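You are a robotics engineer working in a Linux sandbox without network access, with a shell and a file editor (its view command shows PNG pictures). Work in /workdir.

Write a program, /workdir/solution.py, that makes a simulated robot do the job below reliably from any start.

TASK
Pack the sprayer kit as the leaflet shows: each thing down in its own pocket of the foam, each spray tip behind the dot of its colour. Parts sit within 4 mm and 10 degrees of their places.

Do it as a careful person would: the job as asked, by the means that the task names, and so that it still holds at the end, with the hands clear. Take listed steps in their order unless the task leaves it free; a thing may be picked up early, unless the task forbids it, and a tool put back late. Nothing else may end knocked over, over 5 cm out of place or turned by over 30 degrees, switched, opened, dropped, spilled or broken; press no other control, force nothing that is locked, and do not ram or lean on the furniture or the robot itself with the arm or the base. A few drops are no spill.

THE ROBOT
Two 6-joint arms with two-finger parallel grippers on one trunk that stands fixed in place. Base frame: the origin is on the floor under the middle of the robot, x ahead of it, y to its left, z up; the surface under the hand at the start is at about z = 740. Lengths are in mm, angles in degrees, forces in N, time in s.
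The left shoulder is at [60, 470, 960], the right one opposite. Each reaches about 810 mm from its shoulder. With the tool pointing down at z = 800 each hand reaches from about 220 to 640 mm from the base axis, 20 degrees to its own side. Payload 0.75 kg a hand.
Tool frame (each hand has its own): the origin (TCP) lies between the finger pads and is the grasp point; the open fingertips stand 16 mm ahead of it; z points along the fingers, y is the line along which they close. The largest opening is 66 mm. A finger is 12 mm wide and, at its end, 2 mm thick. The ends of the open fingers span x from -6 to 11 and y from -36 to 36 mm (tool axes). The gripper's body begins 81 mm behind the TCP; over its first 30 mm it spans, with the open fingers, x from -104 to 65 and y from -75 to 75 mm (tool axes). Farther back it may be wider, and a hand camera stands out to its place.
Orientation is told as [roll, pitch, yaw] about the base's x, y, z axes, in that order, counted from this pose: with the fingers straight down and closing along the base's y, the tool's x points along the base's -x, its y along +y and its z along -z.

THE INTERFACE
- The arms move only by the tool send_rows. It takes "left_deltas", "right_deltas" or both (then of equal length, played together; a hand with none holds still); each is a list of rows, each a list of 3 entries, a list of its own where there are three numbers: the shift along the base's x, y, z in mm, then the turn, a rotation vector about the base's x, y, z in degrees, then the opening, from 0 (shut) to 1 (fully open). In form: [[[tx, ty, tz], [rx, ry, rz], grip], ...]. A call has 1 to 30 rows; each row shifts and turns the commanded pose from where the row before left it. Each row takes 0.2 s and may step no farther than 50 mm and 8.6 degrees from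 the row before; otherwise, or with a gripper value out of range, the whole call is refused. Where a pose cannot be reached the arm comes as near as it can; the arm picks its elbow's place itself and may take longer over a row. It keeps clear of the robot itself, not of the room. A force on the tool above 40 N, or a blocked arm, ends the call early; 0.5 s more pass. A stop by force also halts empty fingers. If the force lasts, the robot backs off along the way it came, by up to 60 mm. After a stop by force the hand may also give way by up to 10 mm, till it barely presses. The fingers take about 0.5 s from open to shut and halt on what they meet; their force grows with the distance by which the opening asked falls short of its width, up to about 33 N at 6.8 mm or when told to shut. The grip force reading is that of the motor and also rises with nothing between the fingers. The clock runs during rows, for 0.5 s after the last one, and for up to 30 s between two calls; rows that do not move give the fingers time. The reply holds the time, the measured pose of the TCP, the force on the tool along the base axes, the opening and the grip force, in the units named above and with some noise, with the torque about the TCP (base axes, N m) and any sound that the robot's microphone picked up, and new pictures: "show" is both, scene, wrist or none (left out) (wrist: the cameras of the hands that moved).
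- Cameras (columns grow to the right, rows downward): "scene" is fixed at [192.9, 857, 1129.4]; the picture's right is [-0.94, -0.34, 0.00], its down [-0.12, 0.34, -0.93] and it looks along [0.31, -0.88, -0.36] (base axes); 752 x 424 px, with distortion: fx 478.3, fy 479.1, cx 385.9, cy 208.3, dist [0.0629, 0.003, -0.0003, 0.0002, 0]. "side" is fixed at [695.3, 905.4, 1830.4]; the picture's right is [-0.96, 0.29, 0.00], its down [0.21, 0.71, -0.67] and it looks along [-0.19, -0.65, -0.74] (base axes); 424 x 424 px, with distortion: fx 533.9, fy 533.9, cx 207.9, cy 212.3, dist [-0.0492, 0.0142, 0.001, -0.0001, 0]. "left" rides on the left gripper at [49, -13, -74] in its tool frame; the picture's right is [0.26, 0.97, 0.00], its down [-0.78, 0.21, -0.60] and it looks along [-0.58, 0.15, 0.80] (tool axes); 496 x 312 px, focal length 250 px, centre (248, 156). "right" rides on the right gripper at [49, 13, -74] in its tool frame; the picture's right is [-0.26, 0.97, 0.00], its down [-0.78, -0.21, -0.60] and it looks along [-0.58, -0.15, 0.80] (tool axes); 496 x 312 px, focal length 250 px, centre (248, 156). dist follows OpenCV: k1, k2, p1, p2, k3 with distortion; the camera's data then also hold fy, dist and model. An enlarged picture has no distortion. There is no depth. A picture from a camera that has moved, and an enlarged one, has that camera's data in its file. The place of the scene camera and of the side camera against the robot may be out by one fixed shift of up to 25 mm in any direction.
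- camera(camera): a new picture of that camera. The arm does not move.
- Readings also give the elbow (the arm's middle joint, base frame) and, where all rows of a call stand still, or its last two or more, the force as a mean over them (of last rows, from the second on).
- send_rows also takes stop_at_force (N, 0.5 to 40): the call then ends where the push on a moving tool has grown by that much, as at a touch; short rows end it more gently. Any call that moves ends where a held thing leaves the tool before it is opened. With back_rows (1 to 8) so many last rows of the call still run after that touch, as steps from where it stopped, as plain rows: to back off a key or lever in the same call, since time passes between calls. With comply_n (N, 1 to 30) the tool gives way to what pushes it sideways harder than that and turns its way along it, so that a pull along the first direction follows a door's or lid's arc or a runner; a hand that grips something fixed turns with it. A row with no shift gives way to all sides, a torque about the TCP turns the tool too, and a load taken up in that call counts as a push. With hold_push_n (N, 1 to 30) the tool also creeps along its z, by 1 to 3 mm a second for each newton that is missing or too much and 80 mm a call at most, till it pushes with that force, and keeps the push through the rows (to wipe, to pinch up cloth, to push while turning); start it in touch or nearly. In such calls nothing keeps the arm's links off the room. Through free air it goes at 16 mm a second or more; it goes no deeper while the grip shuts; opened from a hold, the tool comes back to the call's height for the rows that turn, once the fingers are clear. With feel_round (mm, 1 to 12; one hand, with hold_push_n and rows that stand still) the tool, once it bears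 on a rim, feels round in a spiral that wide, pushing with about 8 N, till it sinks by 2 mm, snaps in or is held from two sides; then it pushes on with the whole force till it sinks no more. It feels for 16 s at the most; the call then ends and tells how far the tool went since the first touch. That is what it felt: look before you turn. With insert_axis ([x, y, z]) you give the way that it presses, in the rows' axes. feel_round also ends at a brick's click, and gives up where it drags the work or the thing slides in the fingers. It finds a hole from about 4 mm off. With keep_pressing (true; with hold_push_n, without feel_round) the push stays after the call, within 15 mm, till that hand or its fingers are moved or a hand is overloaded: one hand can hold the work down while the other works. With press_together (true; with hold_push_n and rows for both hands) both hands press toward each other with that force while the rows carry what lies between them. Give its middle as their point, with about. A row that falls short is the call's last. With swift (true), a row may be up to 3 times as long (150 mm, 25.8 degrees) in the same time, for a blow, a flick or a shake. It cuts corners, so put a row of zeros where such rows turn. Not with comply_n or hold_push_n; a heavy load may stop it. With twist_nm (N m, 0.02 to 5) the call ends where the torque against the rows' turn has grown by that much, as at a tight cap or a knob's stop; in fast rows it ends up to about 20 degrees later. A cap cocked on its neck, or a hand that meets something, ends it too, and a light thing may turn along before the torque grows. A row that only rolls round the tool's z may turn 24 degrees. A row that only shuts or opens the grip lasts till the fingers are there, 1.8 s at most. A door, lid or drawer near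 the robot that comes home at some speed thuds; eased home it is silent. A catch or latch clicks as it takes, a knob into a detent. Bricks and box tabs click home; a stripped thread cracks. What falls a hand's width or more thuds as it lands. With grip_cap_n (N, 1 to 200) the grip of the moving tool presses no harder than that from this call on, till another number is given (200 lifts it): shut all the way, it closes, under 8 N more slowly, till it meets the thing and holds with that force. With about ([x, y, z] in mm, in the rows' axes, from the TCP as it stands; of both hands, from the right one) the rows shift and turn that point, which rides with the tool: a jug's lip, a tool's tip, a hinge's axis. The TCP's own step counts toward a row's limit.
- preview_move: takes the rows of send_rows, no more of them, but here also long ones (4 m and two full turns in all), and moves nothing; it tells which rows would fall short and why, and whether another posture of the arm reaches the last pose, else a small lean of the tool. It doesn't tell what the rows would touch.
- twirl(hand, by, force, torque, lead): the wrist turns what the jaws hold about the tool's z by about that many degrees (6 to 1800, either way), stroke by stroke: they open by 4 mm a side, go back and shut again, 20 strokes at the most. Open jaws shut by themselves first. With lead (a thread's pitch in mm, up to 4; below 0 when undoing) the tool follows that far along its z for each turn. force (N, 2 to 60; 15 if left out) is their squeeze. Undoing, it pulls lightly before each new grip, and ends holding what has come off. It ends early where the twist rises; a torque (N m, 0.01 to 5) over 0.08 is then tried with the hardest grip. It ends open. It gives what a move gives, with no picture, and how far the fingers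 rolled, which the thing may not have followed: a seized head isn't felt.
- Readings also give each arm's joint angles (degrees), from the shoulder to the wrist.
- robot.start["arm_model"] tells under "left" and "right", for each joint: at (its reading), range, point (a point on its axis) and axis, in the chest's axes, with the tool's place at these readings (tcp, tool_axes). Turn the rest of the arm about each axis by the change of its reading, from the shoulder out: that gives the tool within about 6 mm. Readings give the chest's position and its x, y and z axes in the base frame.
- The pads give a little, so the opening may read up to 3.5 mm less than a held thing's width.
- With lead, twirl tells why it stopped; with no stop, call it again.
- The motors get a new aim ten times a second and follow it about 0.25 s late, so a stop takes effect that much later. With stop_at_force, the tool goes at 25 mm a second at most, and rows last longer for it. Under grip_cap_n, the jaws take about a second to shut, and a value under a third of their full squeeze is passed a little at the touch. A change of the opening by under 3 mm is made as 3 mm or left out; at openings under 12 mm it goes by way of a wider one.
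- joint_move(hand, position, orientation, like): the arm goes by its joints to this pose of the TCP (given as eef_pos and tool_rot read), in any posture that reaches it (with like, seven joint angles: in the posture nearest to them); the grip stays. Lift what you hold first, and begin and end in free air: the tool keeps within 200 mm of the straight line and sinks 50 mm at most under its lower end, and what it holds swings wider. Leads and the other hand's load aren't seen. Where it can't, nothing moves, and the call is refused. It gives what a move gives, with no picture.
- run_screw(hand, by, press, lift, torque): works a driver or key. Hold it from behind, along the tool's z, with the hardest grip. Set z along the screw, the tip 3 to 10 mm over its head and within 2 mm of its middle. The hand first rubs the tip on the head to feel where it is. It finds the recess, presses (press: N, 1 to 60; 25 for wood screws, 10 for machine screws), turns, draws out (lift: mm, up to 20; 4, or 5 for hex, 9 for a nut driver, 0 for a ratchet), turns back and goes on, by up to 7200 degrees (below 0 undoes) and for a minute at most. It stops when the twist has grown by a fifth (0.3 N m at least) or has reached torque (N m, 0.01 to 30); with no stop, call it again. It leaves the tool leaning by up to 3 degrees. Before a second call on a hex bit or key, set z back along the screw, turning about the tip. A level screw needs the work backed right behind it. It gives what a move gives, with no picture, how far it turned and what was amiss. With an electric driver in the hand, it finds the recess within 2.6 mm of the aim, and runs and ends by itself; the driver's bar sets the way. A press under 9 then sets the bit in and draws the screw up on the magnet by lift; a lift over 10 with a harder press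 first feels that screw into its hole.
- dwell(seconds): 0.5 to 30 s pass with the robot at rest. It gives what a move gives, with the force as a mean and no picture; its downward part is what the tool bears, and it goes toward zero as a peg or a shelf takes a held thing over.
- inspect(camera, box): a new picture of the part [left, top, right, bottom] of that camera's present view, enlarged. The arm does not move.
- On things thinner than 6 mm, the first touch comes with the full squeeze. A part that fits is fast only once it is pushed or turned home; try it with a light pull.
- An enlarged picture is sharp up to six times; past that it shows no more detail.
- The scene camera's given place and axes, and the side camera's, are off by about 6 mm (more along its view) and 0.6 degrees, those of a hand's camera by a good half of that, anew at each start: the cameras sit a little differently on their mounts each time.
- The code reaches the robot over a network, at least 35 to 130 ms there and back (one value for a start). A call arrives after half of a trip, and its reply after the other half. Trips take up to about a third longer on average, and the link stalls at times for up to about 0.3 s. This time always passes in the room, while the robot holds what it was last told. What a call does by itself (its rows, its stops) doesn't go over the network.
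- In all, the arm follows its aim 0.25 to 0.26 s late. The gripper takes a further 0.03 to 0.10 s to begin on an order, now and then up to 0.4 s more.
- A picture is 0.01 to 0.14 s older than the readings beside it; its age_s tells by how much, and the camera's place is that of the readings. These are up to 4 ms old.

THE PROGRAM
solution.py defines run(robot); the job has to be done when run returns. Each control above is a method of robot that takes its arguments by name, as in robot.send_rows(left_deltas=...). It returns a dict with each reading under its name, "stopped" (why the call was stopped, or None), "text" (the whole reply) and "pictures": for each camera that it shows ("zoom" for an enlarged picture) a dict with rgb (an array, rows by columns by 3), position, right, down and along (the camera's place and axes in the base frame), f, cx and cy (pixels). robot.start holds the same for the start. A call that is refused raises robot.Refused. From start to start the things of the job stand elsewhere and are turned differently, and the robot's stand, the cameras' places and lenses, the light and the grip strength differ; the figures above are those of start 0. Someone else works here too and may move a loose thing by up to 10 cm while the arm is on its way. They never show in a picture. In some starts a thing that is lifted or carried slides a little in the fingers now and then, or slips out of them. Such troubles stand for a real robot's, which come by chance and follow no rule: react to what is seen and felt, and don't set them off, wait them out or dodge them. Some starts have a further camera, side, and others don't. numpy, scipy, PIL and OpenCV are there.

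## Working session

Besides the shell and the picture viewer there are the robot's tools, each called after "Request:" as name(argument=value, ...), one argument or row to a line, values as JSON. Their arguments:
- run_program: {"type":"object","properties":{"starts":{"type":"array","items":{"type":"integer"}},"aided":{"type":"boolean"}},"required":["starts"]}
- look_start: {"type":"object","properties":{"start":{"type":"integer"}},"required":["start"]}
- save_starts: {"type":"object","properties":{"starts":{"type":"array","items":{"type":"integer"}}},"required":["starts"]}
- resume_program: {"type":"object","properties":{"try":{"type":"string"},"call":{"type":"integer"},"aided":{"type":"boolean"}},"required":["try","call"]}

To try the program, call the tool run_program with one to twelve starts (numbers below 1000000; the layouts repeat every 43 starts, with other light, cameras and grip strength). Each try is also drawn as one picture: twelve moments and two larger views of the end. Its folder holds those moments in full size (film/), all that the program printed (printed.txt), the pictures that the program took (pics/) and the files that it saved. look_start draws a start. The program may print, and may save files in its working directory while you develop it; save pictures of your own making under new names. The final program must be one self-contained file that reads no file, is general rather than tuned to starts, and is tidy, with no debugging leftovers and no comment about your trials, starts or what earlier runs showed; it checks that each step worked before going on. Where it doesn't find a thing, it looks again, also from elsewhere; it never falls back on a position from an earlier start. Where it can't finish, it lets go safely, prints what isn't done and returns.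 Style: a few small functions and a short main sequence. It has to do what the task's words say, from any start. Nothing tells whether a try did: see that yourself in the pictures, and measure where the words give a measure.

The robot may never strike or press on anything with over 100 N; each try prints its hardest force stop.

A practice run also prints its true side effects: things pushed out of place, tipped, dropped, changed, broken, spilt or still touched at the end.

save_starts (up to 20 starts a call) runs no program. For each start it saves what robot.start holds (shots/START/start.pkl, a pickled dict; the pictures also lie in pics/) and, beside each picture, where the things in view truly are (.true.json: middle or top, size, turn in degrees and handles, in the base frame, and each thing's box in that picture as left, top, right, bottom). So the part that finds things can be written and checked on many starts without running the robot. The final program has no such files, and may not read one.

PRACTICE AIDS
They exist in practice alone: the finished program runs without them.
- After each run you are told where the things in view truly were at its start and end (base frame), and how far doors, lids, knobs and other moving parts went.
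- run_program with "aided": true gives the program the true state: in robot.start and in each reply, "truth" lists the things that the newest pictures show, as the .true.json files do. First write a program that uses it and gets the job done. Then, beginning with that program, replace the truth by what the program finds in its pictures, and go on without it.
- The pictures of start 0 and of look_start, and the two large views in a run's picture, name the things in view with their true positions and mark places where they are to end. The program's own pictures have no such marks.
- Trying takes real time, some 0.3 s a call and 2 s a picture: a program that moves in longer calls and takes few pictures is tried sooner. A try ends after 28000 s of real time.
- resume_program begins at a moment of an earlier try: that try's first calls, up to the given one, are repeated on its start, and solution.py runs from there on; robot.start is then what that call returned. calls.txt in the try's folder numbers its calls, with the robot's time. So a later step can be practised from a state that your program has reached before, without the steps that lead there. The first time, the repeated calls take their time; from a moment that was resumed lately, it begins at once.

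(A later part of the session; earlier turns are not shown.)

```bash
cd /workdir && cat dev/m6_bench.py dev/m7_find.py
```

```text
# ---------------------------------------------------------------- looking over the table

class Bench:
    """The arms and all that is known about the things on the table.

    clutter is the height of whatever has no model: walls, the leaflet, cartons. It starts out cautious."""

    def __init__(self, robot):
        self.robot, self.arms = robot, [Arm(robot, side) for side in SHOULDER]
        self.box, self.board, self.parts = kit_box(), board(), []
        near = (abs(table_cells(10)) <= [740, 560]).all(2)
        self.clutter, self.bare = np.where(near, TABLE + 280, WALL), np.zeros_like(near)
        self.dice, self.box_lost, self.box_home = np.random.default_rng(0), False, None

    def bodies(self, *but):
        """The (pose, solid) pairs of everything that lies somewhere known."""
        return [(thing.pose, solid) for thing in [self.box, self.board] + self.parts
                if thing.pose is not None and thing not in but for solid in thing.solids]

    def terrain(self, *but):
        return Terrain(self.clutter, self.bodies(*but))

    def level_at(self, point):
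        """The height of what a part lies on here."""
        for thing, top in ((self.board, 8), (self.box, FOAM)):
            if thing.pose is not None and (abs(carry(inv(thing.pose), [point])[0]) < thing.points.max(0))[:2].all():
                return TABLE + top
        return TABLE

    def on_table(self, points):
        cells = ((points[:, :2] - CORNER) / 10).round().clip(0, np.array(self.bare.shape) - 1)
        return self.bare[tuple(cells.astype(int).T)].all()

    def over_box(self, point):
        return self.level_at(point) == TABLE + FOAM

    def contents(self):
        return [part for part in self.parts if part.pose is not None and self.over_box(part.place)]

    def move_box(self, to):
        """Note that the box, and what lies in it, has moved over the table to this pose."""
        to = raised(levelled(to), TABLE - to[2, 3])
        for part in self.contents():
            part.pose = to @ inv(self.box.pose) @ part.pose
        self.box.pose = to


def snap(arm):
    return View(arm, arm.robot.camera(camera=arm.side)["pictures"][arm.side])


def park_pose(arm):
    return pose((280, 0.9 * SHOULDER[arm.side][1], 1090)) @ FINGERS_DOWN


def take_turn(bench, arm):
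    """Get the other arm out of this one's way."""
    for other in bench.arms:
        if other is not arm and norm((other.tool - park_pose(other))[:3, 3]) > 80:
            travel(other, park_pose(other), bench.terrain())


def glance(arm, tool, terrain):
    """A picture from this pose, or from as far as the arm gets toward it."""
    try:
        travel(arm, tool, terrain)
    except Trouble as trouble:
        print(trouble)
    return snap(arm)


def look_around(bench, arm, target, distance, count):
    """Pictures of a place: the first from as nearly above as is convenient, the others from other sides."""
    take_turn(bench, arm)
    terrain = bench.terrain()
    tools, costs = viewpoints(arm, target, distance, terrain)
    eyes, apart, views = (tools @ arm.lens)[:, :3, 3], np.full(len(tools), distance), []
    for _ in range(count):
        best = (costs + 0.03 * np.nan_to_num(abs(arm.joints(tools) - arm.q).max(1)) - 25 * apart / distance).argmin()
        apart = np.minimum(apart, norm(eyes - eyes[best], axis=1))
        views.append(glance(arm, tools[best], terrain))
    return views


def look_with_either(bench, target, distance, count):
    """The same, by the arm that has the wider choice of places to look from, counting in the way there."""
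    def effort(arm):
        costs = viewpoints(arm, target, distance, bench.terrain())[1]
        return np.minimum(costs, 30).mean() + norm(arm.tool[:3, 3] - target) / 80

    return look_around(bench, min(bench.arms, key=effort), target, distance, count)


def survey(bench, distance):
    """Overlapping pictures of all that the arms can reach."""
    route = [(x, y) for x, ys in ((250, (590, 420, 250, 80)), (620, (80, 250, 420, 590)), (440, (590, 420, 250, 60)))
             for y in ys]
    return [look_around(bench, arm, (x, y * np.sign(SHOULDER[arm.side][1]), TABLE), distance, 1)[0]
            for arm in bench.arms for x, y in route]


def map_clutter(bench, views):
    """Lower the clutter to the lowest line of sight that ends on the table or on a known thing."""
    heights, free = TABLE + np.arange(5, 300, 10), False
    for view in views:
        clear = (view.painted("table") | view.covered(bench.bodies(), 9)) & view.unblocked()
        clear = cv2.morphologyEx(clear.astype(np.uint8), cv2.MORPH_OPEN, np.ones((5, 5)))
        free = free | np.dstack([view.overhead(clear, 10, z) > 0.9 for z in heights])
    top = np.where(free.any(2), heights[free.argmax(2)], WALL)
    low = top < TABLE + 80
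    before_table = ~np.maximum.accumulate(low, 0) & low.any(0)
    top = cv2.dilate(np.where(low | before_table, TABLE, top), np.ones((3, 3)))
    bench.clutter = np.minimum(bench.clutter, top)


def map_table(bench, views):
    """Mark the cells that lie safely on the table's top."""
    green = sum(view.overhead(view.painted("table"), 10, TABLE) for view in views) > 1.8
    _, labels, sizes, _ = cv2.connectedComponentsWithStats(cv2.erode(green.astype(np.uint8), np.ones((3, 3))))
    large = np.isin(labels, np.nonzero(sizes[:, cv2.CC_STAT_AREA] > 40)[0]) & (labels > 0)
    outline = cv2.convexHull(cv2.findNonZero(large.astype(np.uint8)))
    bench.bare = cv2.fillConvexPoly(np.zeros(green.shape, np.uint8), outline, 1) > 0


def footprint(points, size, n, grow=0.0):
    """The outline of these points from above, filled in on a grid of 2 n + 1 cells."""
    mask = np.zeros((2 * n + 1, 2 * n + 1), np.float32)
    grown = (points[:, None, 1::-1] + ring(grow, 0, n=8)[:, :2]).reshape(-1, 2)
    cv2.fillConvexPoly(mask, cv2.convexHull(((grown / size + n) * 16).astype(np.int32)), 1, shift=4)
    return mask


def scan(thing, views, known, level=TABLE):
    """The poses on this level at which the thing's colours stand out most: three for each of its rests."""
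    size = max(2.5, thing.radius / 20)
    cells, n = table_cells(size), int((thing.radius + 12) / size) + 4
    solids, clear = [solid for solid in thing.solids if solid.colour != "light"], [view.unblocked(known) for view in views]

    @functools.cache
    def evidence(colour, height):
        sums = sum(view.overhead(np.dstack([view.painted(colour) & ok, ok]), size, level + height)
                   for view, ok in zip(views, clear))
        return sums[..., 0] / (sums[..., 1] + 0.3)

    def score(lie):
        shapes = [carry(lie, solid.points) for solid in solids]
        inner, outer = (np.max([footprint(p, size, n, grow) for p in shapes], 0) for grow in (5, 5 + 3 * size))
        around, insides = (outer - inner) / (outer - inner).sum(), {}
        for solid, points in zip(solids, shapes):
            key = solid.colour, round(float(points[:, 2].mean()) / 8) * 8
            insides[key] = np.maximum(insides.get(key, 0), footprint(points, size, n))
        return np.mean([cv2.filter2D(evidence(*key), -1, inside / inside.sum() - around)
                        for key, inside in insides.items()], 0)

    for rest in thing.rests:
        lies = [spin(yaw) @ rest for yaw in np.arange(0, 360, 90 * size / thing.radius)]
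        scores = np.array([score(lie) for lie in lies])
        best = scores.max(0)
        for _ in range(3):
            at = np.unravel_index(best.argmax(), best.shape)
            yield pose((*cells[at], level)) @ lies[scores[:, at[0], at[1]].argmax()]
            best[norm(cells - cells[at], axis=2) < 0.7 * thing.radius] = -1


# ---------------------------------------------------------------- the box, and calibration on it

def calibrate(bench, sightings):
    """Find the arms' errors and the box's pose that explain all (view, fit) pairs."""
    spread = np.r_[([4] * 6 + [4, 4, 8] + [0.5] * 3 + [2.5] * 3 + [0.5] * 2) * 2, 100, 100, 20]
    floor = np.diag(np.square([0.25] * 3 + [0.08] * 3))
    weights = [inv(np.linalg.cholesky(fit.doubt[:6, :6] + floor)) for _, fit in sightings]
    start = bench.box.pose

    def misfit(x):
        for arm, errors in zip(bench.arms, x[:-3].reshape(2, -1)):
            arm.set_errors(errors)
        bench.box.pose = start @ pose((x[-3], x[-2], 0), (0, 0, x[-1]))
        errors = np.array([inv(bench.box.pose) @ view.camera @ fit.from_camera for view, fit in sightings])
        errors = np.c_[errors[:, :3, 3], turn_of(errors)]
        return np.array([w @ error for w, error in zip(weights, errors)])

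    x, trust = np.zeros(len(spread)), np.ones((len(sightings), 1))
    for _ in range(4):
        x = least_squares(lambda x: np.r_[(misfit(x) * trust).ravel(), x / spread], x, x_scale=spread, max_nfev=4).x
        trust = 1 / np.hypot(1, norm(misfit(x), axis=1, keepdims=True) / 5)
    return misfit(x)


def sight_box(bench, view, guess):
    """A good fit of the box around a guess that may be some centimetres out, or None."""
    inside = [(guess @ inv(bench.box.pose) @ part.pose, solid) for part in bench.contents() for solid in part.solids]
    for start in sorted(grid(*[range(-30, 31, 15)] * 2, *[[0]] * 4).reshape(-1, 6), key=norm):
        fit = Fit(bench.box, guess, [view], (30, 30, 30, 5, 5, 6), (12, 8, 5, 3, 2), inside, guess, start)
        if fit.quality > 0.8 and fit.count > 150:
            fit.from_camera = inv(view.camera) @ fit.pose
            return fit
    return None


def by_sight(thing, at, views, others=()):
    """The views in the order of how well they would show the thing at this pose."""
    return sorted(views, key=lambda view: -len(visible_edges(thing, at, view, others)[0])
                  / norm((view.camera - at)[:3, 3]))


def find_box(bench, views):
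    """Give the box the pose that these views show; tells whether they do."""
    last_known = [] if bench.box.pose is None else [bench.box.pose]
    for rough in itertools.chain(last_known, scan(bench.box, views, ROBOT)):
        for guess, view in itertools.product((rough, rough @ spin(180)), by_sight(bench.box, rough, views)[:4]):
            fit = sight_box(bench, view, guess)
            if fit:
                bench.move_box(fit.pose)
                return True
    return False


def add_sightings(bench, views, sightings):
    for view in views:
        fit = sight_box(bench, view, bench.box.pose)
        if fit:
            sightings.append((view, fit))
            calibrate(bench, sightings)


def study_box(bench, arm):
    """Pictures of the box from postures that differ as much as they can."""
    take_turn(bench, arm)
    terrain = bench.terrain()
    options = [viewpoints(arm, carry(bench.box.pose, [(x, 0, FOAM)])[0], distance, terrain)
               for x in (-70, 0, 70) for distance in (190, 270)]
    tools, costs = map(np.concatenate, zip(*options))
    costs += terrain.cost(raised(tools, -35), OPEN)
    joints = arm.joints(tools[costs < costs.min() + 14])
    apart = np.full(len(joints), 1e3)
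    for _ in range(8):
        q = joints[apart.argmax()]
        apart = np.minimum(apart, norm((joints - q) * [2, 1.5, 1, 1, 1, 0.5], axis=1))
        yield glance(arm, arm.tool_at(q), terrain)


def box_as_seen(bench, view):
    """The box's pose as the arm that took this picture has it in this posture. Follows the box when it slides."""
    load = view.arm.load
    others = bench.bodies(bench.box) + [(view.tool @ load.held, solid) for solid in (load.solids if load else ())]
    frame = pose(view.tool[:3, 3], turn_of(bench.box.pose))
    fit = Fit(bench.box, bench.box.pose, [view], (3, 3, 0.2, 0.2, 0.2, 0.7), (6, 4, 2, 1), others, frame)
    say("  box  q %.2f n %d" % (fit.quality, fit.count), fit.change)  # DEV
    note("box", fit.pose, bench.box.pose, [p.pose for p in bench.parts], load and (load.name, load.held))  # DEV
    if fit.quality > 0.65 and fit.count > 30 and abs(fit.change[2]) < 1.5:
        bench.move_box(fit.pose)
        return fit.pose
    if fit.quality < 0.5 and fit.seen > 100:
        bench.box_lost = True
        raise Trouble("the box is not where it was")
    return bench.box.pose

# ---------------------------------------------------------------- finding the parts

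def overlap(thing, at, views, others):
    """How well the thing's outline and the patches of its colours cover each other, from 0 to 1."""
    both = either = 0
    for view in views:
        shapes = {colour: view.covered([(at, solid) for solid in thing.solids if solid.colour == colour], 1)
                  for colour in {solid.colour for solid in thing.solids}}
        inside, clear = np.any([*shapes.values()], 0), view.unblocked(others)
        near = cv2.distanceTransform((~inside).astype(np.uint8), cv2.DIST_L2, 3) < 0.4 * np.sqrt(inside.sum())
        both += (np.any([shape & view.painted(colour) for colour, shape in shapes.items()], 0) & clear).sum()
        either += ((inside | near & view.painted(thing.solids[0].colour)) & clear).sum()
    return both / max(either, 30)


def candidates(bench, thing, views, level):
    """Where the thing may lie, as (merit, pose) pairs: flat on the table, or anyhow at about this level in the box."""
    others, colours = bench.bodies(thing), {"light"} | {solid.colour for solid in thing.solids}
    known = ROBOT + [body for body in bench.bodies(thing, bench.board) if level == TABLE or body[1].colour in colours]
    for rough in scan(thing, views, known, level):
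        middle = carry(rough, [thing.middle])[0]
        if bench.over_box(middle) != (level > TABLE):
            continue
        nearest = by_sight(thing, rough, views, others)[:4]
        for guess in rough, about(middle, (0, 0, 180)) @ rough:
            if level == TABLE:
                guess = raised(guess, bench.level_at(middle) - TABLE)
                fit = Fit(thing, guess, nearest, (10, 10, 0.1, 0.1, 0.1, 10), (10, 6, 4, 3), others)
            else:
                fit = best_fit(thing, guess, nearest, (6, 6, 10, 12, 12, 10), others)
            yield fit.quality ** 2 * overlap(thing, fit.pose, nearest, known) * (1 - tilt(rough) / 600), fit.pose


def find(bench, thing, views, levels=(TABLE,)):
    """Give the thing the best pose that these views offer; tells whether that is good enough."""
    found = [pair for level in levels for pair in candidates(bench, thing, views, level)]
    merit, best = max(found + [(0, None)], key=lambda pair: pair[0])
    say("  find", thing.name, "%.2f" % merit, None if best is None else (carry(best, [thing.middle])[0], round(tilt(best))), np.sort([m for m, _ in found])[::-1][:6].round(2).tolist())  # DEV
    note("find", thing.name, best, len(views))  # DEV
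    thing.pose = best if merit > 0.22 else None
    return thing.pose is not None


def search(bench, place, shows):
    """Look around a place, then all over the table, till the views pass this test; tells whether they did."""
    place = np.append(place[:2], TABLE + 20)
    return shows(look_with_either(bench, place, 320, 4)) or shows(survey(bench, 380))


def read_dots(bench, views):
    """The tips' colours in the order of the dots, from left to right."""
    def share(colour, x):
        dot = [(bench.box.pose, Solid(None, np.vstack([ring(3, z, x, DOTS_Y) for z in (FOAM, FOAM + 0.1)])))]
        return sum((view.painted(colour) & view.covered(dot, 1) & view.unblocked()).sum() for view in views)

    shares = {(colour, x): share(colour, x) for colour in TIP_COLOURS for x in TIPS_X}
    return max(itertools.permutations(TIP_COLOURS), key=lambda order: sum(map(shares.get, zip(order, TIPS_X))))


def refit(bench, part, views):
    """The best fit near the part's pose, or that of a lookalike if the views clearly speak for it."""
    others = bench.bodies(part)
    fit = best_fit(part, part.pose, views, (3, 3, 5, 8, 8, 3), others)
    rivals = [fit] + [Fit(part, fit.pose @ turn, views, (3, 3, 3, 5, 5, 3), (4, 2, 1, 1), others)
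                      for turn in part.lookalikes]
    merits = [rival.count * rival.quality * (0.1 + overlap(part, rival.pose, views, others)) for rival in rivals]
    if part.lookalikes: say("  rivals", np.round(merits))  # DEV
    return fit if merits[0] > 0.85 * max(merits) else rivals[np.argmax(merits)]


def check(bench, part):
    """Measure from several sides how a part lies; in the box, look again before believing that it lies wrong."""
    from_box, boxed = inv(bench.box.pose) @ part.pose, bench.over_box(part.place)
    for distance, count in ((130, 3), (170, 5)):
        part.pose = bench.box.pose @ from_box
        views = look_with_either(bench, part.place, distance + part.radius, count)
        for view, box in [(view, box_as_seen(bench, view)) for view in views if boxed]:
            view.offset = bench.box.pose @ inv(box)
        fit = refit(bench, part, views)
        say("  check", part.name, "q %.2f n %d" % (fit.quality, fit.count), fit.change)  # DEV
        note("check", part.name, part.pose, fit.pose, [view.offset for view in views], [p.pose for p in bench.parts], bench.box.pose)  # DEV
        part.pose = fit.pose
        if fit.quality > 0.6 and (seated(bench, part) or not boxed):
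            break
    if fit.quality < 0.55:
        part.lose("does not lie as expected")
    part.doubtful, part.checked = False, True


def seated(bench, part):
    """Whether the part lies in its pocket, with room to spare on what the job allows."""
    if part.pose is None:
        return False
    errors = inv(bench.box.pose @ part.seat) @ part.pose @ part.twins
    error = errors[norm(turn_of(errors), axis=1).argmin()]
    shift, rise = carry(error, [part.middle])[0] - part.middle, (carry(error, part.points) - part.points)[:, 2].max()
    return bool(norm(shift) < 3.3 and rise < 4 and norm(turn_of(error)) < 12)
```

```bash
cd /workdir && cat dev/m8_plan.py dev/m9_work.py
```

```text
# ---------------------------------------------------------------- planning a carry

LIFT = 85.0
GRASP_ROOM, RELEASE_ROOM = 12.0, 6.0
DETOUR, HOPELESS = 40.0, 300.0


class Holds:
    """What it costs to hold a thing at a pose, by arm, grip and twin."""

    def __init__(self, arms, thing, at, grips=None):
        self.arms, self.grips, self.poses = arms, grips or thing.grips, at @ thing.twins
        self.tools = self.poses @ np.array([grip.tool for grip in self.grips])[:, None]
        lean, skew = tilt(self.tools @ FINGERS_DOWN), self.tools[..., 2, 1]
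        unease = (lean / 28) ** 2 + 1000 * (lean > 62) + 100 * skew ** 2 + [[grip.cost / 2] for grip in self.grips]
        self.costs = np.array([arm.strain(self.tools) + arm.strain(raised(self.tools, LIFT)) / 2 + unease
                               for arm in arms])

    def among(self, terrain, room, height=0.0):
        """Add the cost of coming near other things with the fingers this much wider than the thing."""
        i, j = np.nonzero(self.costs.min(0) < HOPELESS)
        widths = np.array([grip.width for grip in self.grips])
        self.costs[:, i, j] += terrain.cost(raised(self.tools[i, j], height), widths[i] + room)
        return self

    def to(self, other):
        """The cost of a carry from here to there, by arm and grip."""
        return self.costs.min(2) + other.costs.min(2)


def holds_at_seat(bench, arms, part, grips=None):
    """The more steeply the camera looks down on a part, the more exactly it can be set in."""
    holds = Holds(arms, part, bench.box.pose @ part.seat, grips).among(bench.terrain(part), RELEASE_ROOM, 5)
    for arm, costs in zip(arms, holds.costs):
        costs += (np.degrees(np.arccos(holds.tools[..., 2, :3] @ unit(arm.lens[:3, 3]))) / 12) ** 2
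    return holds


class Carry:
    """The best arm and grip between two Holds; start is the first pose, turned to suit the grip."""

    def __init__(self, first, last):
        costs = first.to(last)
        a, g = np.unravel_index(costs.argmin(), costs.shape)
        self.arm, self.grip, self.cost = first.arms[a], first.grips[g], costs[a, g]
        self.start = first.poses[first.costs[a, g].argmin()]


def firm_ground(bench, terrain):
    """Which of the terrain's cells can bear a part: bare table, foam, and the flat tops of packed bottles."""
    top = terrain.layers[..., 0]
    firm = cv2.resize(bench.bare.astype(np.uint8), top.shape[::-1], interpolation=cv2.INTER_NEAREST) & (top <= TABLE)
    patches = [(bench.box, rectangle(-172, 172, -127, 127, 0), 1)] + [(bench.box, pocket, 0) for pocket in pockets()]
    patches += [(part, rectangle(-17, 17, -44, 26, 0), 1) for part in bench.parts
                if part.name == "bottle" and seated(bench, part)]
    for thing, outline, value in patches:
        cv2.fillPoly(firm, [terrain.index(carry(thing.pose, outline))[:, ::-1].astype(np.int32)], value)
    return firm > 0


def resting_places(bench, part, terrain):
    """Random poses in which the part would rest safely, clear of all else; most of them within reach of both arms."""
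    firm = firm_ground(bench, terrain)
    cells = table_cells(terrain.CELL)[firm]
    farthest = np.max([norm(cells - shoulder[:2], axis=1) for shoulder in SHOULDER.values()], 0)
    chance = np.where(farthest < 730, 1, 0.03)
    for x, y in bench.dice.choice(cells, 6000, p=chance / chance.sum()):
        rest = part.rests[bench.dice.integers(len(part.rests)) * bench.dice.integers(2)]
        at = pose((x, y, 0)) @ spin(bench.dice.uniform(0, 360)) @ rest
        under = carry(at, part.skin)
        cell = tuple(terrain.index(under).T)
        level = terrain.layers[cell][:, 0].max()
        borne = under[firm[cell] & (terrain.layers[cell][:, 0] > level - 1), :2].astype(np.float32)
        if len(borne) > 5 and bench.on_table(under) and terrain.layers[cell][:, 1].max() < level + 1:
            margin = cv2.pointPolygonTest(cv2.convexHull(borne), carry(at, [part.middle])[0, :2], True)
            if margin > 0.3 * np.ptp(part.points, axis=0).min():
                yield raised(at, level)


def hazard(part, stop):
    """A cost for leaving a part other than upright on the table."""
    return tilt(stop) / 3 + (carry(stop, part.points)[:, 2].min() - TABLE) / 2.5


def route(bench, part, bound=np.inf):
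    """The next carry of this part: to its seat or, if that is awkward, to a stop from which it is easier.

    Gives the cost of the whole way, the carry, and the stop or None. Stops that cost over bound are not sought."""
    terrain = bench.terrain(part)
    here = Holds(bench.arms, part, part.pose).among(bench.terrain(), GRASP_ROOM)
    seat = holds_at_seat(bench, bench.arms, part)
    way, choice = Carry(here, seat), None
    best = way.cost if way.cost < HOPELESS else np.inf

    def by_way_of(stop):
        return here.to(stop).min() + min(stop.to(seat).min(), HOPELESS) + DETOUR + hazard(part, stop.poses[0])

    if DETOUR + here.costs.min() + seat.costs.min() < min(best, bound, 2 * HOPELESS):
        places = itertools.islice(resting_places(bench, part, terrain), 1200 // int(len(part.twins) ** 0.5))
        for stop in sorted((Holds(bench.arms, part, at) for at in places), key=by_way_of)[:150]:
            if by_way_of(stop) < best and by_way_of(stop.among(terrain, GRASP_ROOM)) < best:
                best, way, choice = by_way_of(stop), Carry(here, stop), stop.poses[0]
    return best, way, choice


def destination(bench, arm, regrip=False):
    """Where the load is to go: as planned, unless it has shifted too much for that or has to be gripped anew."""
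    part, terrain = arm.load, bench.terrain()
    grips = [Grip(inv(part.held), part.width)]

    def holds_at(stop):
        if stop is None:
            return holds_at_seat(bench, [arm], part, grips)
        return Holds([arm], part, stop, grips).among(terrain, RELEASE_ROOM)

    if regrip or holds_at(part.stop).costs.min() >= HOPELESS:
        part.stop = min(itertools.islice(resting_places(bench, part, terrain), 300), default=part.stop,
                        key=lambda stop: holds_at(stop).costs.min() + hazard(part, stop))
    holds = holds_at(part.stop)
    return holds.poses[holds.costs.argmin()]


def room_for_box(bench, shift, terrain):
    """Whether the box can slide this far and stay on the table without touching anything."""
    swept = np.vstack([carry(pose(share * shift) @ bench.box.pose, bench.box.skin) for share in (0.25, 0.5, 0.75, 1)])
    swept = swept[(abs(carry(inv(bench.box.pose), swept)) > bench.box.points.max(0) + 1)[:, :2].any(1)]
    footing = carry(pose(shift) @ bench.box.pose, rectangle(-100, 100, -80, 80, 0))
    return terrain.depth(swept)[1] < 1 and bench.on_table(footing)


def helpful_shift(bench, part, best):
    """How far to slide the box, if that makes this part's way cheaper than best."""
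    home, terrain, choice = bench.box.pose, bench.terrain(bench.box, *bench.contents()), np.zeros(3)
    for shift in np.vstack([ring(length, 0, n=12) for length in (40, 80, 120, 160)]):
        effort = 1.5 * DETOUR + 0.3 * norm(shift)
        if effort < best and room_for_box(bench, shift, terrain):
            bench.move_box(pose(shift) @ home)
            cost = effort + route(bench, part, best - effort)[0]
            bench.move_box(home)
            if cost < best:
                best, choice = cost, shift
    return choice

# ---------------------------------------------------------------- picking and putting

def reach(arm, tool, tolerance=1.5):
    """Go to a nearby pose, and again if the arm comes to rest off it."""
    for _ in range(3):
        arm.step(arm.joints(tool))
        if norm((arm.tool - tool)[:3, 3]) < tolerance and norm(turn_of(inv(arm.tool) @ tool)) < tolerance / 3:
            return


def rise(arm, height):
    arm.step(arm.joints(raised(arm.tool, height)))


def lower(arm, tool):
    """Creep down to this pose, or till the hand sinks no further; tells how far short it ends.

    The first move takes up the joints' friction, so that a halt after it is a touch."""
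    trace = "(%.1f %.1f %.1f)" % (*(tool - arm.tool)[:3, 3],)  # DEV
    rise(arm, -3)
    gaps = [arm.tool[2, 3] - tool[2, 3]]
    while gaps[-1] > 1 and 2 * len(gaps) < gaps[0] - gaps[-1] + 16 and (len(gaps) < 5 or gaps[-5] > gaps[-1] + 1):
        trace += "(%.1f %.1f %.1f)" % (*(tool - arm.tool)[:3, 3],)  # DEV
        arm.nudge([*(0.5 * (tool - arm.tool)[:2, 3]), -2])
        gaps.append(arm.tool[2, 3] - tool[2, 3])
    say("    ", trace, (tool - arm.tool)[:3, 3], turn_of(tool @ inv(arm.tool)))  # DEV
    return gaps[-1]


def lookout(arm, tool, height, terrain):
    """A pose at this height over a grasp, from which the camera has the grasp in the middle of its picture."""
    heading = unit(np.cross(tool[:3, 1], UP))
    tools = np.array([pose(height * (UP + share * heading)) @ tool for share in np.arange(-1.2, 1.3, 0.2)])
    seen = carry(inv(tools @ arm.lens), [tool[:3, 3]])[:, 0]
    return tools[(pose_costs(arm, tools, terrain, OPEN) + 100 * (unit(seen)[:, 1] + 0.1) ** 2).argmin()]


def look_closely(bench, arm, part):
    """Correct the part's pose from a picture taken near it."""
    fit = best_fit(part, part.pose, [snap(arm)], (6, 6, 0.8, 1, 1, 6), bench.bodies(part))
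    say("  close q %.2f n %d" % (fit.quality, fit.count), fit.change)  # DEV
    note("close", part.name, part.pose, fit.pose)  # DEV
    if fit.quality < 0.5:
        part.lose("is not where it was")
    if fit.quality < 0.78 and not part.checked:
        part.lose("needs a second look")
    part.pose = fit.pose


def straddle(arm, tool, width, terrain):
    """Bring the fingers down on both sides of what they are to grip, as wide apart as there is room for."""
    openings = np.minimum(width + GRASP_ROOM + np.arange(0, 17, 4), OPEN)
    arm.opening = min(openings, key=lambda opening: terrain.cost(tool, opening) - opening / 10)
    reach(arm, raised(tool, 35), 3)
    arm.step(arm.joints(raised(tool, 18)))
    reach(arm, tool)
    if norm((arm.tool - tool)[:3, 3]) > 5:
        raise Trouble(f"something is in the way of the {arm.side} hand")


def pick(bench, part, way):
    arm, grip, terrain = way.arm, way.grip, bench.terrain()
    take_turn(bench, arm)
    part.pose, arm.opening = way.start, OPEN
    travel(arm, lookout(arm, part.pose @ grip.tool, LIFT, terrain), terrain)
    look_closely(bench, arm, part)
    reach(arm, lookout(arm, part.pose @ grip.tool, 45, terrain), 4)
    look_closely(bench, arm, part)
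    part.doubtful = True
    straddle(arm, part.pose @ grip.tool, grip.width, terrain)
    arm.set_opening(0, grip_cap_n=part.squeeze)
    view = snap(arm)
    fit = Fit(part, part.pose, [view], (0.3, 2, 0.1, 0.2, 0.2, 3), (3, 2, 1, 1), bench.bodies(part), levelled(view.tool))
    say("  grip %.1f/%.1f q %.2f n %d" % (arm.width, grip.width, fit.quality, fit.count), fit.change, (inv(part.pose @ grip.tool) @ arm.tool)[:3, 3])  # DEV
    note("grip", part.name, part.pose, fit.pose)  # DEV
    if not -4 < arm.width - grip.width < 2:
        part.lose("is not properly between the fingers")
    arm.load, part.pose, part.held, part.width = part, None, inv(view.tool) @ fit.pose, grip.width
    rise(arm, LIFT)
    look_at_load(arm)


def look_at_load(arm):
    """Notice whether the part has shifted in the fingers; gives the picture."""
    view, part = snap(arm), arm.load
    same = Fit(part, view.tool @ part.held, [view], (0.1,) * 6, (1, 1))
    moved = best_fit(part, view.tool @ part.held, [view], (5, 0.5, 5, 1.5, 10, 1.5), frame=view.tool)
    say("  held q %.2f n %d | q %.2f n %d" % (same.quality, same.count, moved.quality, moved.count), moved.change)  # DEV
    note("held", part.name, same.pose, moved.pose)  # DEV
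    if moved.quality > max(same.quality + 0.15, 0.6):
        part.held = inv(view.tool) @ moved.pose
    return view


def set_in(bench, arm, goal):
    """Lower the load into its pocket, trying along a spiral where it meets the foam; tells whether it went in."""
    part, terrain, in_box = arm.load, bench.terrain(), inv(bench.box.pose) @ goal
    depth, heading = FOAM - part.seat[2, 3], bench.dice.uniform(0, 360)
    spare = min(terrain.depth(carry(raised(goal @ inv(part.held), -1), finger_skin(part.width + RELEASE_ROOM)))[0], 5)

    def aim():
        view = look_at_load(arm)
        return box_as_seen(bench, view) @ in_box @ inv(part.held)

    tool = aim()
    for attempt in range(6):
        reach(arm, raised(tool, depth + 18))
        tool = aim()
        beside = pose(carry(spin(heading + 137.5 * attempt), [(0.85 * np.sqrt(attempt), 0, 0)])[0]) @ tool
        arm.step(arm.joints(raised(beside, depth + 10)))
        short = lower(arm, raised(beside, spare))
        well_in = short + spare < max(0.45 * depth, depth - 12)
        if short < 1.5 or well_in and tilt(look_at_load(arm).tool @ part.held @ inv(goal)) < 10:
            say("  tries", attempt + 1, "spare %.1f" % spare)  # DEV
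            part.pose = bench.box.pose @ in_box
            return True
    say("  tries 99")  # DEV
    return False


def set_down(bench, arm, goal):
    """Lower the load onto its stop."""
    part, view = arm.load, look_at_load(arm)
    seen = box_as_seen(bench, view) @ inv(bench.box.pose) @ goal if bench.over_box(goal[:3, 3]) else goal
    reach(arm, raised(seen @ inv(part.held), 12))
    lower(arm, raised(seen @ inv(part.held), -3))
    part.pose = goal


def let_go(arm):
    """Stop pressing, open the fingers a little, and lift them clear before opening them fully."""
    part, arm.load = arm.load, None
    arm.step(arm.q)
    arm.set_opening(part.width + RELEASE_ROOM)
    rise(arm, 30)
    arm.opening = OPEN
    rise(arm, LIFT - 30)


def put(bench, arm):
    """Put the load into its pocket or at its stop. What does not go in is given a stop, to be gripped anew."""
    part, goal = arm.load, destination(bench, arm)
    take_turn(bench, arm)
    travel(arm, raised(goal @ inv(part.held), LIFT), bench.terrain())
    if part.stop is not None:
        set_down(bench, arm, goal)
    elif not set_in(bench, arm, goal):
        destination(bench, arm, regrip=True)
        raise Trouble(f"the {part.name} does not go into its pocket")
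    let_go(arm)


def drag_box(bench, shift):
    """Slide the box over the table, by the place on its wall that lies in line with its middle."""
    box, terrain = bench.box, bench.terrain()
    here = Holds(bench.arms, box, box.pose).among(terrain, GRASP_ROOM)
    here.costs += (np.cross(here.tools[..., :3, 3] - box.place, unit(shift))[..., 2] / 8) ** 2
    way = Carry(here, Holds(bench.arms, box, pose(shift) @ box.pose))
    say("drag", shift, way.arm.side, "cost %.0f" % way.cost, way.grip.tool[:3, 3])  # DEV
    if way.cost >= HOPELESS:
        raise Trouble("there is no hold on the box")
    arm, steps = way.arm, int(norm(shift) / 20) + 1
    take_turn(bench, arm)
    arm.opening = way.grip.width + GRASP_ROOM
    travel(arm, raised(box.pose @ way.grip.tool, 60), terrain)
    tool = box_as_seen(bench, snap(arm)) @ way.grip.tool
    straddle(arm, tool, way.grip.width, terrain)
    arm.set_opening(0, grip_cap_n=15)
    bench.box_lost = True
    for step in range(steps):
        arm.step(arm.joints(pose(shift * (step + 1) / steps) @ tool))
        bench.move_box(pose(shift / steps) @ box.pose)
    arm.set_opening(way.grip.width + GRASP_ROOM)
    rise(arm, 60)
    arm.opening = OPEN


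# ---------------------------------------------------------------- the job

PATIENCE = 4500.0  # seconds on the robot's clock


def back_off(bench):
    """After a mishap: notice a lost load, free empty fingers, and lift the hands."""
    for arm in bench.arms:
        if arm.load and arm.width < arm.load.width - 5:
            arm.load.last_place, arm.load = arm.tool[:3, 3], None
        if not arm.load and arm.opening < OPEN:
            arm.set_opening(max(arm.opening, arm.width + RELEASE_ROOM))
        if arm.tool[2, 3] < TABLE + LIFT + 30:
            rise(arm, TABLE + LIFT + 40 - arm.tool[2, 3])
        arm.opening = arm.opening if arm.load else OPEN


def persist(bench, step, *about_what, mishaps=8, until=PATIENCE):
    """Repeat a step for as long as it says that there is more to do, backing off after each mishap."""
    shaken = False
    for _ in range(5 * mishaps):
        if not mishaps or max(arm.time for arm in bench.arms) > until:
            return
        try:
            if shaken:
                back_off(bench)
            shaken = False
            if not step(bench, *about_what):
                return
        except (Trouble, bench.robot.Refused, ValueError) as trouble:
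            print(trouble)
            say("TROUBLE", trouble, _tb.format_exc() if isinstance(trouble, ValueError) else "")  # DEV
            shaken, mishaps = True, mishaps - 1


def tidy_up(bench):
    """Find the box again if need be, or set down what a hand holds; tells whether there was such a thing to do."""
    holding = [arm for arm in bench.arms if arm.load]
    if bench.box_lost:
        if not search(bench, bench.box.place, functools.partial(find_box, bench)):
            raise Trouble("the box is not to be seen")
        bench.box_lost = False
    elif holding:
        put(bench, holding[0])
    else:
        return False
    return True


def pack(bench, part):
    """Take the next step toward having this part in its pocket; tells whether there are more."""
    if tidy_up(bench):
        return True
    if part.pose is None:
        levels = (TABLE, TABLE + 32, TABLE + 58)
        part.doubtful = search(bench, part.last_place, lambda views: find(bench, part, views, levels))
        return part.doubtful
    if part.doubtful:
        check(bench, part)
        return True
    if seated(bench, part):
        return False
    cost, way, part.stop = route(bench, part)
    say(part.name, way.arm.side, "cost %.0f total %.0f lean %.0f" % (way.cost, cost, tilt(way.start @ way.grip.tool @ FINGERS_DOWN)), "" if part.stop is None else ("stop", part.stop[:3, 3], round(tilt(part.stop))))  # DEV
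    shift = helpful_shift(bench, part, cost)
    if shift.any():
        drag_box(bench, shift)
    elif way.cost < HOPELESS:
        pick(bench, part, way)
    return shift.any() or way.cost < HOPELESS


def return_box(bench):
    """Slide the box back to where it stood."""
    if tidy_up(bench):
        return True
    if norm(bench.box_home - bench.box.place) < 25:
        return False
    drag_box(bench, bench.box_home - bench.box.place)
    return True


def take_stock(bench):
    """Find the box, calibrate both arms on it, then find the parts; tells whether that has to be done anew."""
    for arm in bench.arms:
        arm.jump(arm.joints(park_pose(arm)))
    views, sightings = survey(bench, bench.dice.uniform(400, 430)), []
    if not find_box(bench, views):
        raise Trouble("the box is not to be seen")
    add_sightings(bench, by_sight(bench.box, bench.box.pose, views)[:8], sightings)
    map_clutter(bench, views)
    for arm in bench.arms[::-1]:
        add_sightings(bench, study_box(bench, arm), sightings)
    say(len(sightings), "rms", calibrate(bench, sightings).std().round(2), "box", bench.box.pose[:2, 3], turn_of(bench.box.pose)[2])  # DEV
    note("cal", [(a.offsets, a.lens, a.foot) for a in bench.arms], bench.box.pose)  # DEV
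    if any(sum(view.arm is arm for view, _ in sightings) < 4 for arm in bench.arms):
        raise Trouble("the box was not seen well enough")
    tips = [tip(*pair) for pair in zip(read_dots(bench, [view for view, _ in sightings]), TIPS_X)]
    bench.parts = [sprayer(), bottle(-12), bottle(50), hank(), battery(), brush(), adaptor(), cup(), funnel(),
                   *tips[::-1], spare_filter(105), spare_filter(145)]
    for thing in [bench.board] + sorted(bench.parts, key=lambda part: -part.radius):
        thing.doubtful = find(bench, thing, views) and tilt(thing.pose) > 20
    bench.box_home = bench.box.place
    map_clutter(bench, views)
    map_table(bench, views)
    note("found", [t.pose for t in [bench.board] + bench.parts], bench.clutter, bench.bare)  # DEV
    return False


def clear_hands(bench):
    """Park both hands; what one still holds it first lowers onto whatever lies below."""
    for arm in bench.arms:
        if arm.load:
            lower(arm, raised(arm.tool, TABLE - arm.tool[2, 3]))
            arm.load = None
            arm.set_opening(OPEN)
            rise(arm, LIFT)
        travel(arm, park_pose(arm), bench.terrain())


def report(bench):
    left = [part.name for part in bench.parts if part.doubtful or not seated(bench, part)]
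    if not bench.parts:
        print("Not done: the box was not found, so nothing is packed.")
    elif left:
        print("Not done: not known to lie in its pocket:", ", ".join(left))
    elif norm(bench.box_home - bench.box.place) > 45:
        print("Not done: all is packed, but the box is not back in its place.")
    else:
        print("Done: each part was seen to lie in its pocket.")


def run(robot):
    bench = Bench(robot)
    persist(bench, take_stock, mishaps=3)
    for _ in range(2):
        for part in bench.parts:
            part.doubtful |= seated(bench, part)
            persist(bench, pack, part)
    if bench.parts:
        persist(bench, return_box, mishaps=3, until=1.2 * PATIENCE)
    persist(bench, clear_hands, mishaps=3, until=np.inf)
    report(bench)
```

```bash
cd /workdir && cat dev/log.py dev/rp.py dev/truth.py dev/st.sh dev/tr.py dev/ed.py; echo ----; cat tmp/f1.py; echo ----; cat tmp/f2.py; ls runs; ls runs/027* | head -30
```

```text
# ---- development only
import pickle as _pk, time as _tm, traceback as _tb
_L = []
def note(tag, *x): _L.append(("note", tag, x))
def say(*a):
    with open("say.txt", "a") as f: print(*a, file=f)
def _pack(r):
    r = dict(r)
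    if r.get("pictures"): r["pictures"] = {k: {**p, "rgb": cv2.imencode(".png", p["rgb"])[1]} for k, p in r["pictures"].items()}
    return r
class _Log:
    def __init__(s, robot): s.r = robot; s.start = robot.start; s.Refused = robot.Refused; _L.append(("start", {}, _pack(robot.start)))
    def __getattr__(s, n):
        def f(**k):
            r = getattr(s.r, n)(**k); _L.append((n, k, _pack(r))); return r
        return f
_run = run
def run(robot):
    np.set_printoptions(precision=1, suppress=True, linewidth=170); t = _tm.process_time()
    try: _run(_Log(robot))
    except Exception: print(_tb.format_exc())
    finally:
        if type(robot).__name__ != "Replay": _pk.dump(_L, open("log.pkl", "wb"))
        print("cpu %.0f s, %d calls" % (_tm.process_time() - t, sum(l[0] != "note" for l in _L)))
"load logs; replay"
import sys,glob,pickle,cv2,numpy as np,os,time
sys.path.insert(0,'/workdir'); sys.path.insert(0,'/workdir/dev')
from mont import mont
np.set_printoptions(precision=2,suppress=True,linewidth=170)
for f in sorted(glob.glob('/workdir/dev/m[0-9]_*.py')): exec(compile(open(f).read(),f,'exec'))
def note(*a): pass
def say(*a): pass
def unpack(r):
    if isinstance(r,dict) and r.get('pictures'): r={**r,'pictures':{k:{**p,'rgb':cv2.imdecode(p['rgb'],1)} for k,p in r['pictures'].items()}}
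    return r
def loadlog(run): return pickle.load(open(glob.glob(f'/workdir/runs/{run}*/log.pkl')[0],'rb'))
class Replay:
    replay=True
    class Refused(Exception): pass
    def __init__(s,L): s.start=unpack(L[0][2]); s.C=[l for l in L[1:] if l[0]!='note']; s.i=0
    def __getattr__(s,n):
        def f(**k):
            m,kk,r=s.C[s.i]; s.i+=1
            assert m==n,(s.i,m,n)
            return unpack(r)
        return f
def allviews(L):
    "bench with the final calibration, and every picture as (index in log, last note, View)"
    b=Bench(Replay(L)); arms={a.side:a for a in b.arms}; V=[]; tag=None
    for i,(n,k,r) in enumerate(L[1:],1):
        if n=='note':
            tag=(k,r)
            if k=='cal':
                for a,o in zip(b.arms,r[0]): a.offsets,a.lens,a.foot=o
                b.box.pose=r[1]
        elif n in('camera','inspect'):
            p=unpack(r)['pictures']; v=View(arms[k['camera']],p.get('zoom') or p[k['camera']]); v.tag=tag; v.i=i; V.append(v)
        elif 'left_width' in r or 'right_width' in r:
            for a in b.arms:
                if a.side+'_width' in r: a.read(r)
    return b,V
def bgr(v): return v.rgb[...,::-1].clip(0,255).astype(np.uint8).copy()
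def draw(model,at,v,others=(),im=None,col=(255,0,255)):
    im=bgr(v) if im is None else im; pts,_,_=visible_edges(model,at,v,others)
    for q in v.project(carry(inv(v.camera)@at,pts)): cv2.circle(im,tuple((q*16).astype(int)),12,col,-1,cv2.LINE_AA,4)
    return im
def allparts(): return {p.name:p for p in [sprayer(),bottle(-12),hank(),battery(),brush(),adaptor(),cup(),funnel(),tip('grey',154),tip('green',124),tip('red',94),spare_filter(105)]}
def tagged(L,V,tag):
    "(view, note payload) for notes that follow their picture"
    out=[]
    for i,l in enumerate(L):
        if l[0]=='note' and l[1]==tag: out.append(([v for v in V if v.i<i][-1],l[2]))
    return out
def crop(im,v,at,part,half=70,size=300):
    c=v.project(carry(inv(v.camera)@at,[part.middle]))[0]; k=size/2/half
    return cv2.warpAffine(im,np.array([[k,0,size/2-k*c[0]],[0,k,size/2-k*c[1]]]),(size,size),flags=cv2.INTER_CUBIC),lambda q:(q-c)*k+size/2
def show(v,part,at,half=70,size=300,box=None,text='',others=()):
    im,f=crop(cv2.convertScaleAbs(bgr(v),alpha=1.3),v,at,part,half,size)
    for m,a,col,o in [(part,at,(255,0,255),others)]+([(kit_box(),box,(0,255,255),[(at,s) for s in part.solids])] if box is not None else []):
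        pts=visible_edges(m,a,v,o)[0]
        for q in f(v.project(carry(inv(v.camera)@a,pts))): cv2.circle(im,tuple((q*16).astype(int)),14,col,-1,cv2.LINE_AA,4)
    cv2.putText(im,text,(3,12),0,0.4,(0,255,0)); return im
def sheet(ims,n,fn='/workdir/tmp/m.png'):
    ims=list(ims); ims+=[0*ims[0]]*(-len(ims)%n); cv2.imwrite(fn,np.vstack([np.hstack(ims[i:i+n]) for i in range(0,len(ims),n)]))
import json,glob,numpy as np
def things(s):
    th={}
    for f in sorted(glob.glob(f'/workdir/shots/{s}/pics/*.true.json')):
        for t in json.load(open(f))['things']: th[(t['name'],tuple(t['centre']))]=t
    return list(th.values())
#!/bin/bash
# st.sh run-prefix: unusual lines of say.txt
for d in /workdir/runs/$1*; do echo "== $(basename $d)"; grep -v '^     ' $d/say.txt | grep 'cost\|drag\|TROUBLE\|tries [2-9]\|tries 1[0-9]\|\(close\|check.*\|box \) q 0.[0-6][0-9] n [0-9]* \[\|Error' | grep -v 'cost 1\?[0-9] total \(1\?[0-9]\|[45][0-9]\) ' | cut -c1-120; done
"tr.py run name-substring: the truth of a thing whenever it changes"
import sys,pickle,glob
L=pickle.load(open(glob.glob(f'/workdir/runs/{sys.argv[1]}/log.pkl')[0],'rb')); last={}
for i,l in enumerate(L):
    if l[0]!='note' and l[2].get('truth'):
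        ts=[t for t in l[2]['truth'] if sys.argv[2] in t['name']]
        for t in ts:
            k=(t['name'],tuple(t['centre']),t['yaw'],t['tilt'])
            if k not in last: print(i,*k)
            last[k]=1
def sub(f,a,b,n=1):
    import glob
    f=glob.glob('/workdir/dev/'+f+'_*.py')[0]
    s=open(f).read(); assert s.count(a)>=1,(f,a); assert n==0 or s.count(a)==n,(f,a,s.count(a)); open(f,'w').write(s.replace(a,b))
def swap(f,a,b,new):
    import glob
    f=glob.glob('/workdir/dev/'+f+'_*.py')[0]
    s=open(f).read(); i=s.index(a); j=s.index(b,i+1) if b else len(s); open(f,'w').write(s[:i]+new+s[j:])
----
exec(open('/workdir/dev/rp.py').read())
from truth import things
for s in map(int,sys.argv[1:]):
    L=loadlog(f'020_start{s}'); b,V=allviews(L); sv=[v for v in V if v.tag[0]=='survey']
    T=things(s); t0=time.process_time()
    print(read_dots(b,[v for v in V if v.tag[0]=='study']))
    b.parts=[sprayer(),bottle(-12),bottle(50),brush(),battery(),hank(),funnel(),cup(),adaptor(),spare_filter(105),spare_filter(145),tip('red',94),tip('green',124),tip('grey',154)]
    print('start',s)
    for p in [b.board]+b.parts:
        F=find(b,p,sv); F.sort(key=lambda f:-f[0]*f[1]); p.pose=F[0][2]
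        key=p.name.split()[-1]
        tt=min([t for t in T if key in t['name']],key=lambda t:norm(np.array(t['centre'][:2])-p.place[:2]))
        print('%-11s'%p.name,'err',(p.place-tt['centre']).round(1),'tilt',tt['tilt'],'%.0f'%np.degrees(np.arccos(p.pose[2,2].clip(-1,1))),' | '.join('%.2f %.2f'%f[:2] for f in F[:4]))
    print('cpu',time.process_time()-t0)
----
import sys; sys.path.insert(0,'dev')
from u import *
exec(open('dev/base0.py').read())
L=loadlog('005_start1'); side='right'
r0=L[0][2]; cp=np.array(r0[side+'_eef_pos']); cR=rpy(r0[side+'_tool_rot']); qm=ik(side,cp,cR); t=0;c=0
keys=set()
for n,k,r in L[1:]:
    if n!='send_rows': continue
    keys|=set(r)
    t0=t;t=r['time_s']
    if side+'_deltas' not in k: continue
    for d,w,g in k[side+'_deltas']: cp=cp+d; cR=rv(w)@cR
    p=np.array(r[side+'_eef_pos']);R=rpy(r[side+'_tool_rot']); q=ik(side,p,R)
    c+=1
    if c<45: print(len(k[side+'_deltas']),'%.1f'%(t-t0),(p-cp).round(1),rvec(R@cR.T).round(1),(ik(side,cp,cR)-q).round(1),(q-qm).round(0),r[side+'_ft_force']); qm=q
print(keys)
002_start1
003_start0
004_start2
005_start1
005_start2
005_start5
006_start3
007_start0
008_start0
009_start0
010_start0
011_start0
012_start0
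013_start0
014_start0
014_start7
015_start0
016_start0
017_start0
018_start0
019_start16
019_start3
019_start4
019_start5
019_start8
020_start13
020_start15
020_start2
020_start5
020_start7
020_start8
021_start7
022_start1
022_start10
022_start12
022_start5
022_start6
022_start9
023_start10
023_start7
024_start1
024_start15
024_start4
025_start1
026_start1
026_start12
026_start16
026_start8
027_start17
027_start18
027_start3
027_start8
027_start9
runs/027_start17:
calls.txt
film
film.png
log.pkl
pics
printed.txt
say.txt
solution.py

runs/027_start18:
calls.txt
film
film.png
log.pkl
pics
printed.txt
say.txt
solution.py

runs/027_start3:
calls.txt
film
film.png
pics
printed.txt
say.txt
solution.py

runs/027_start8:
```

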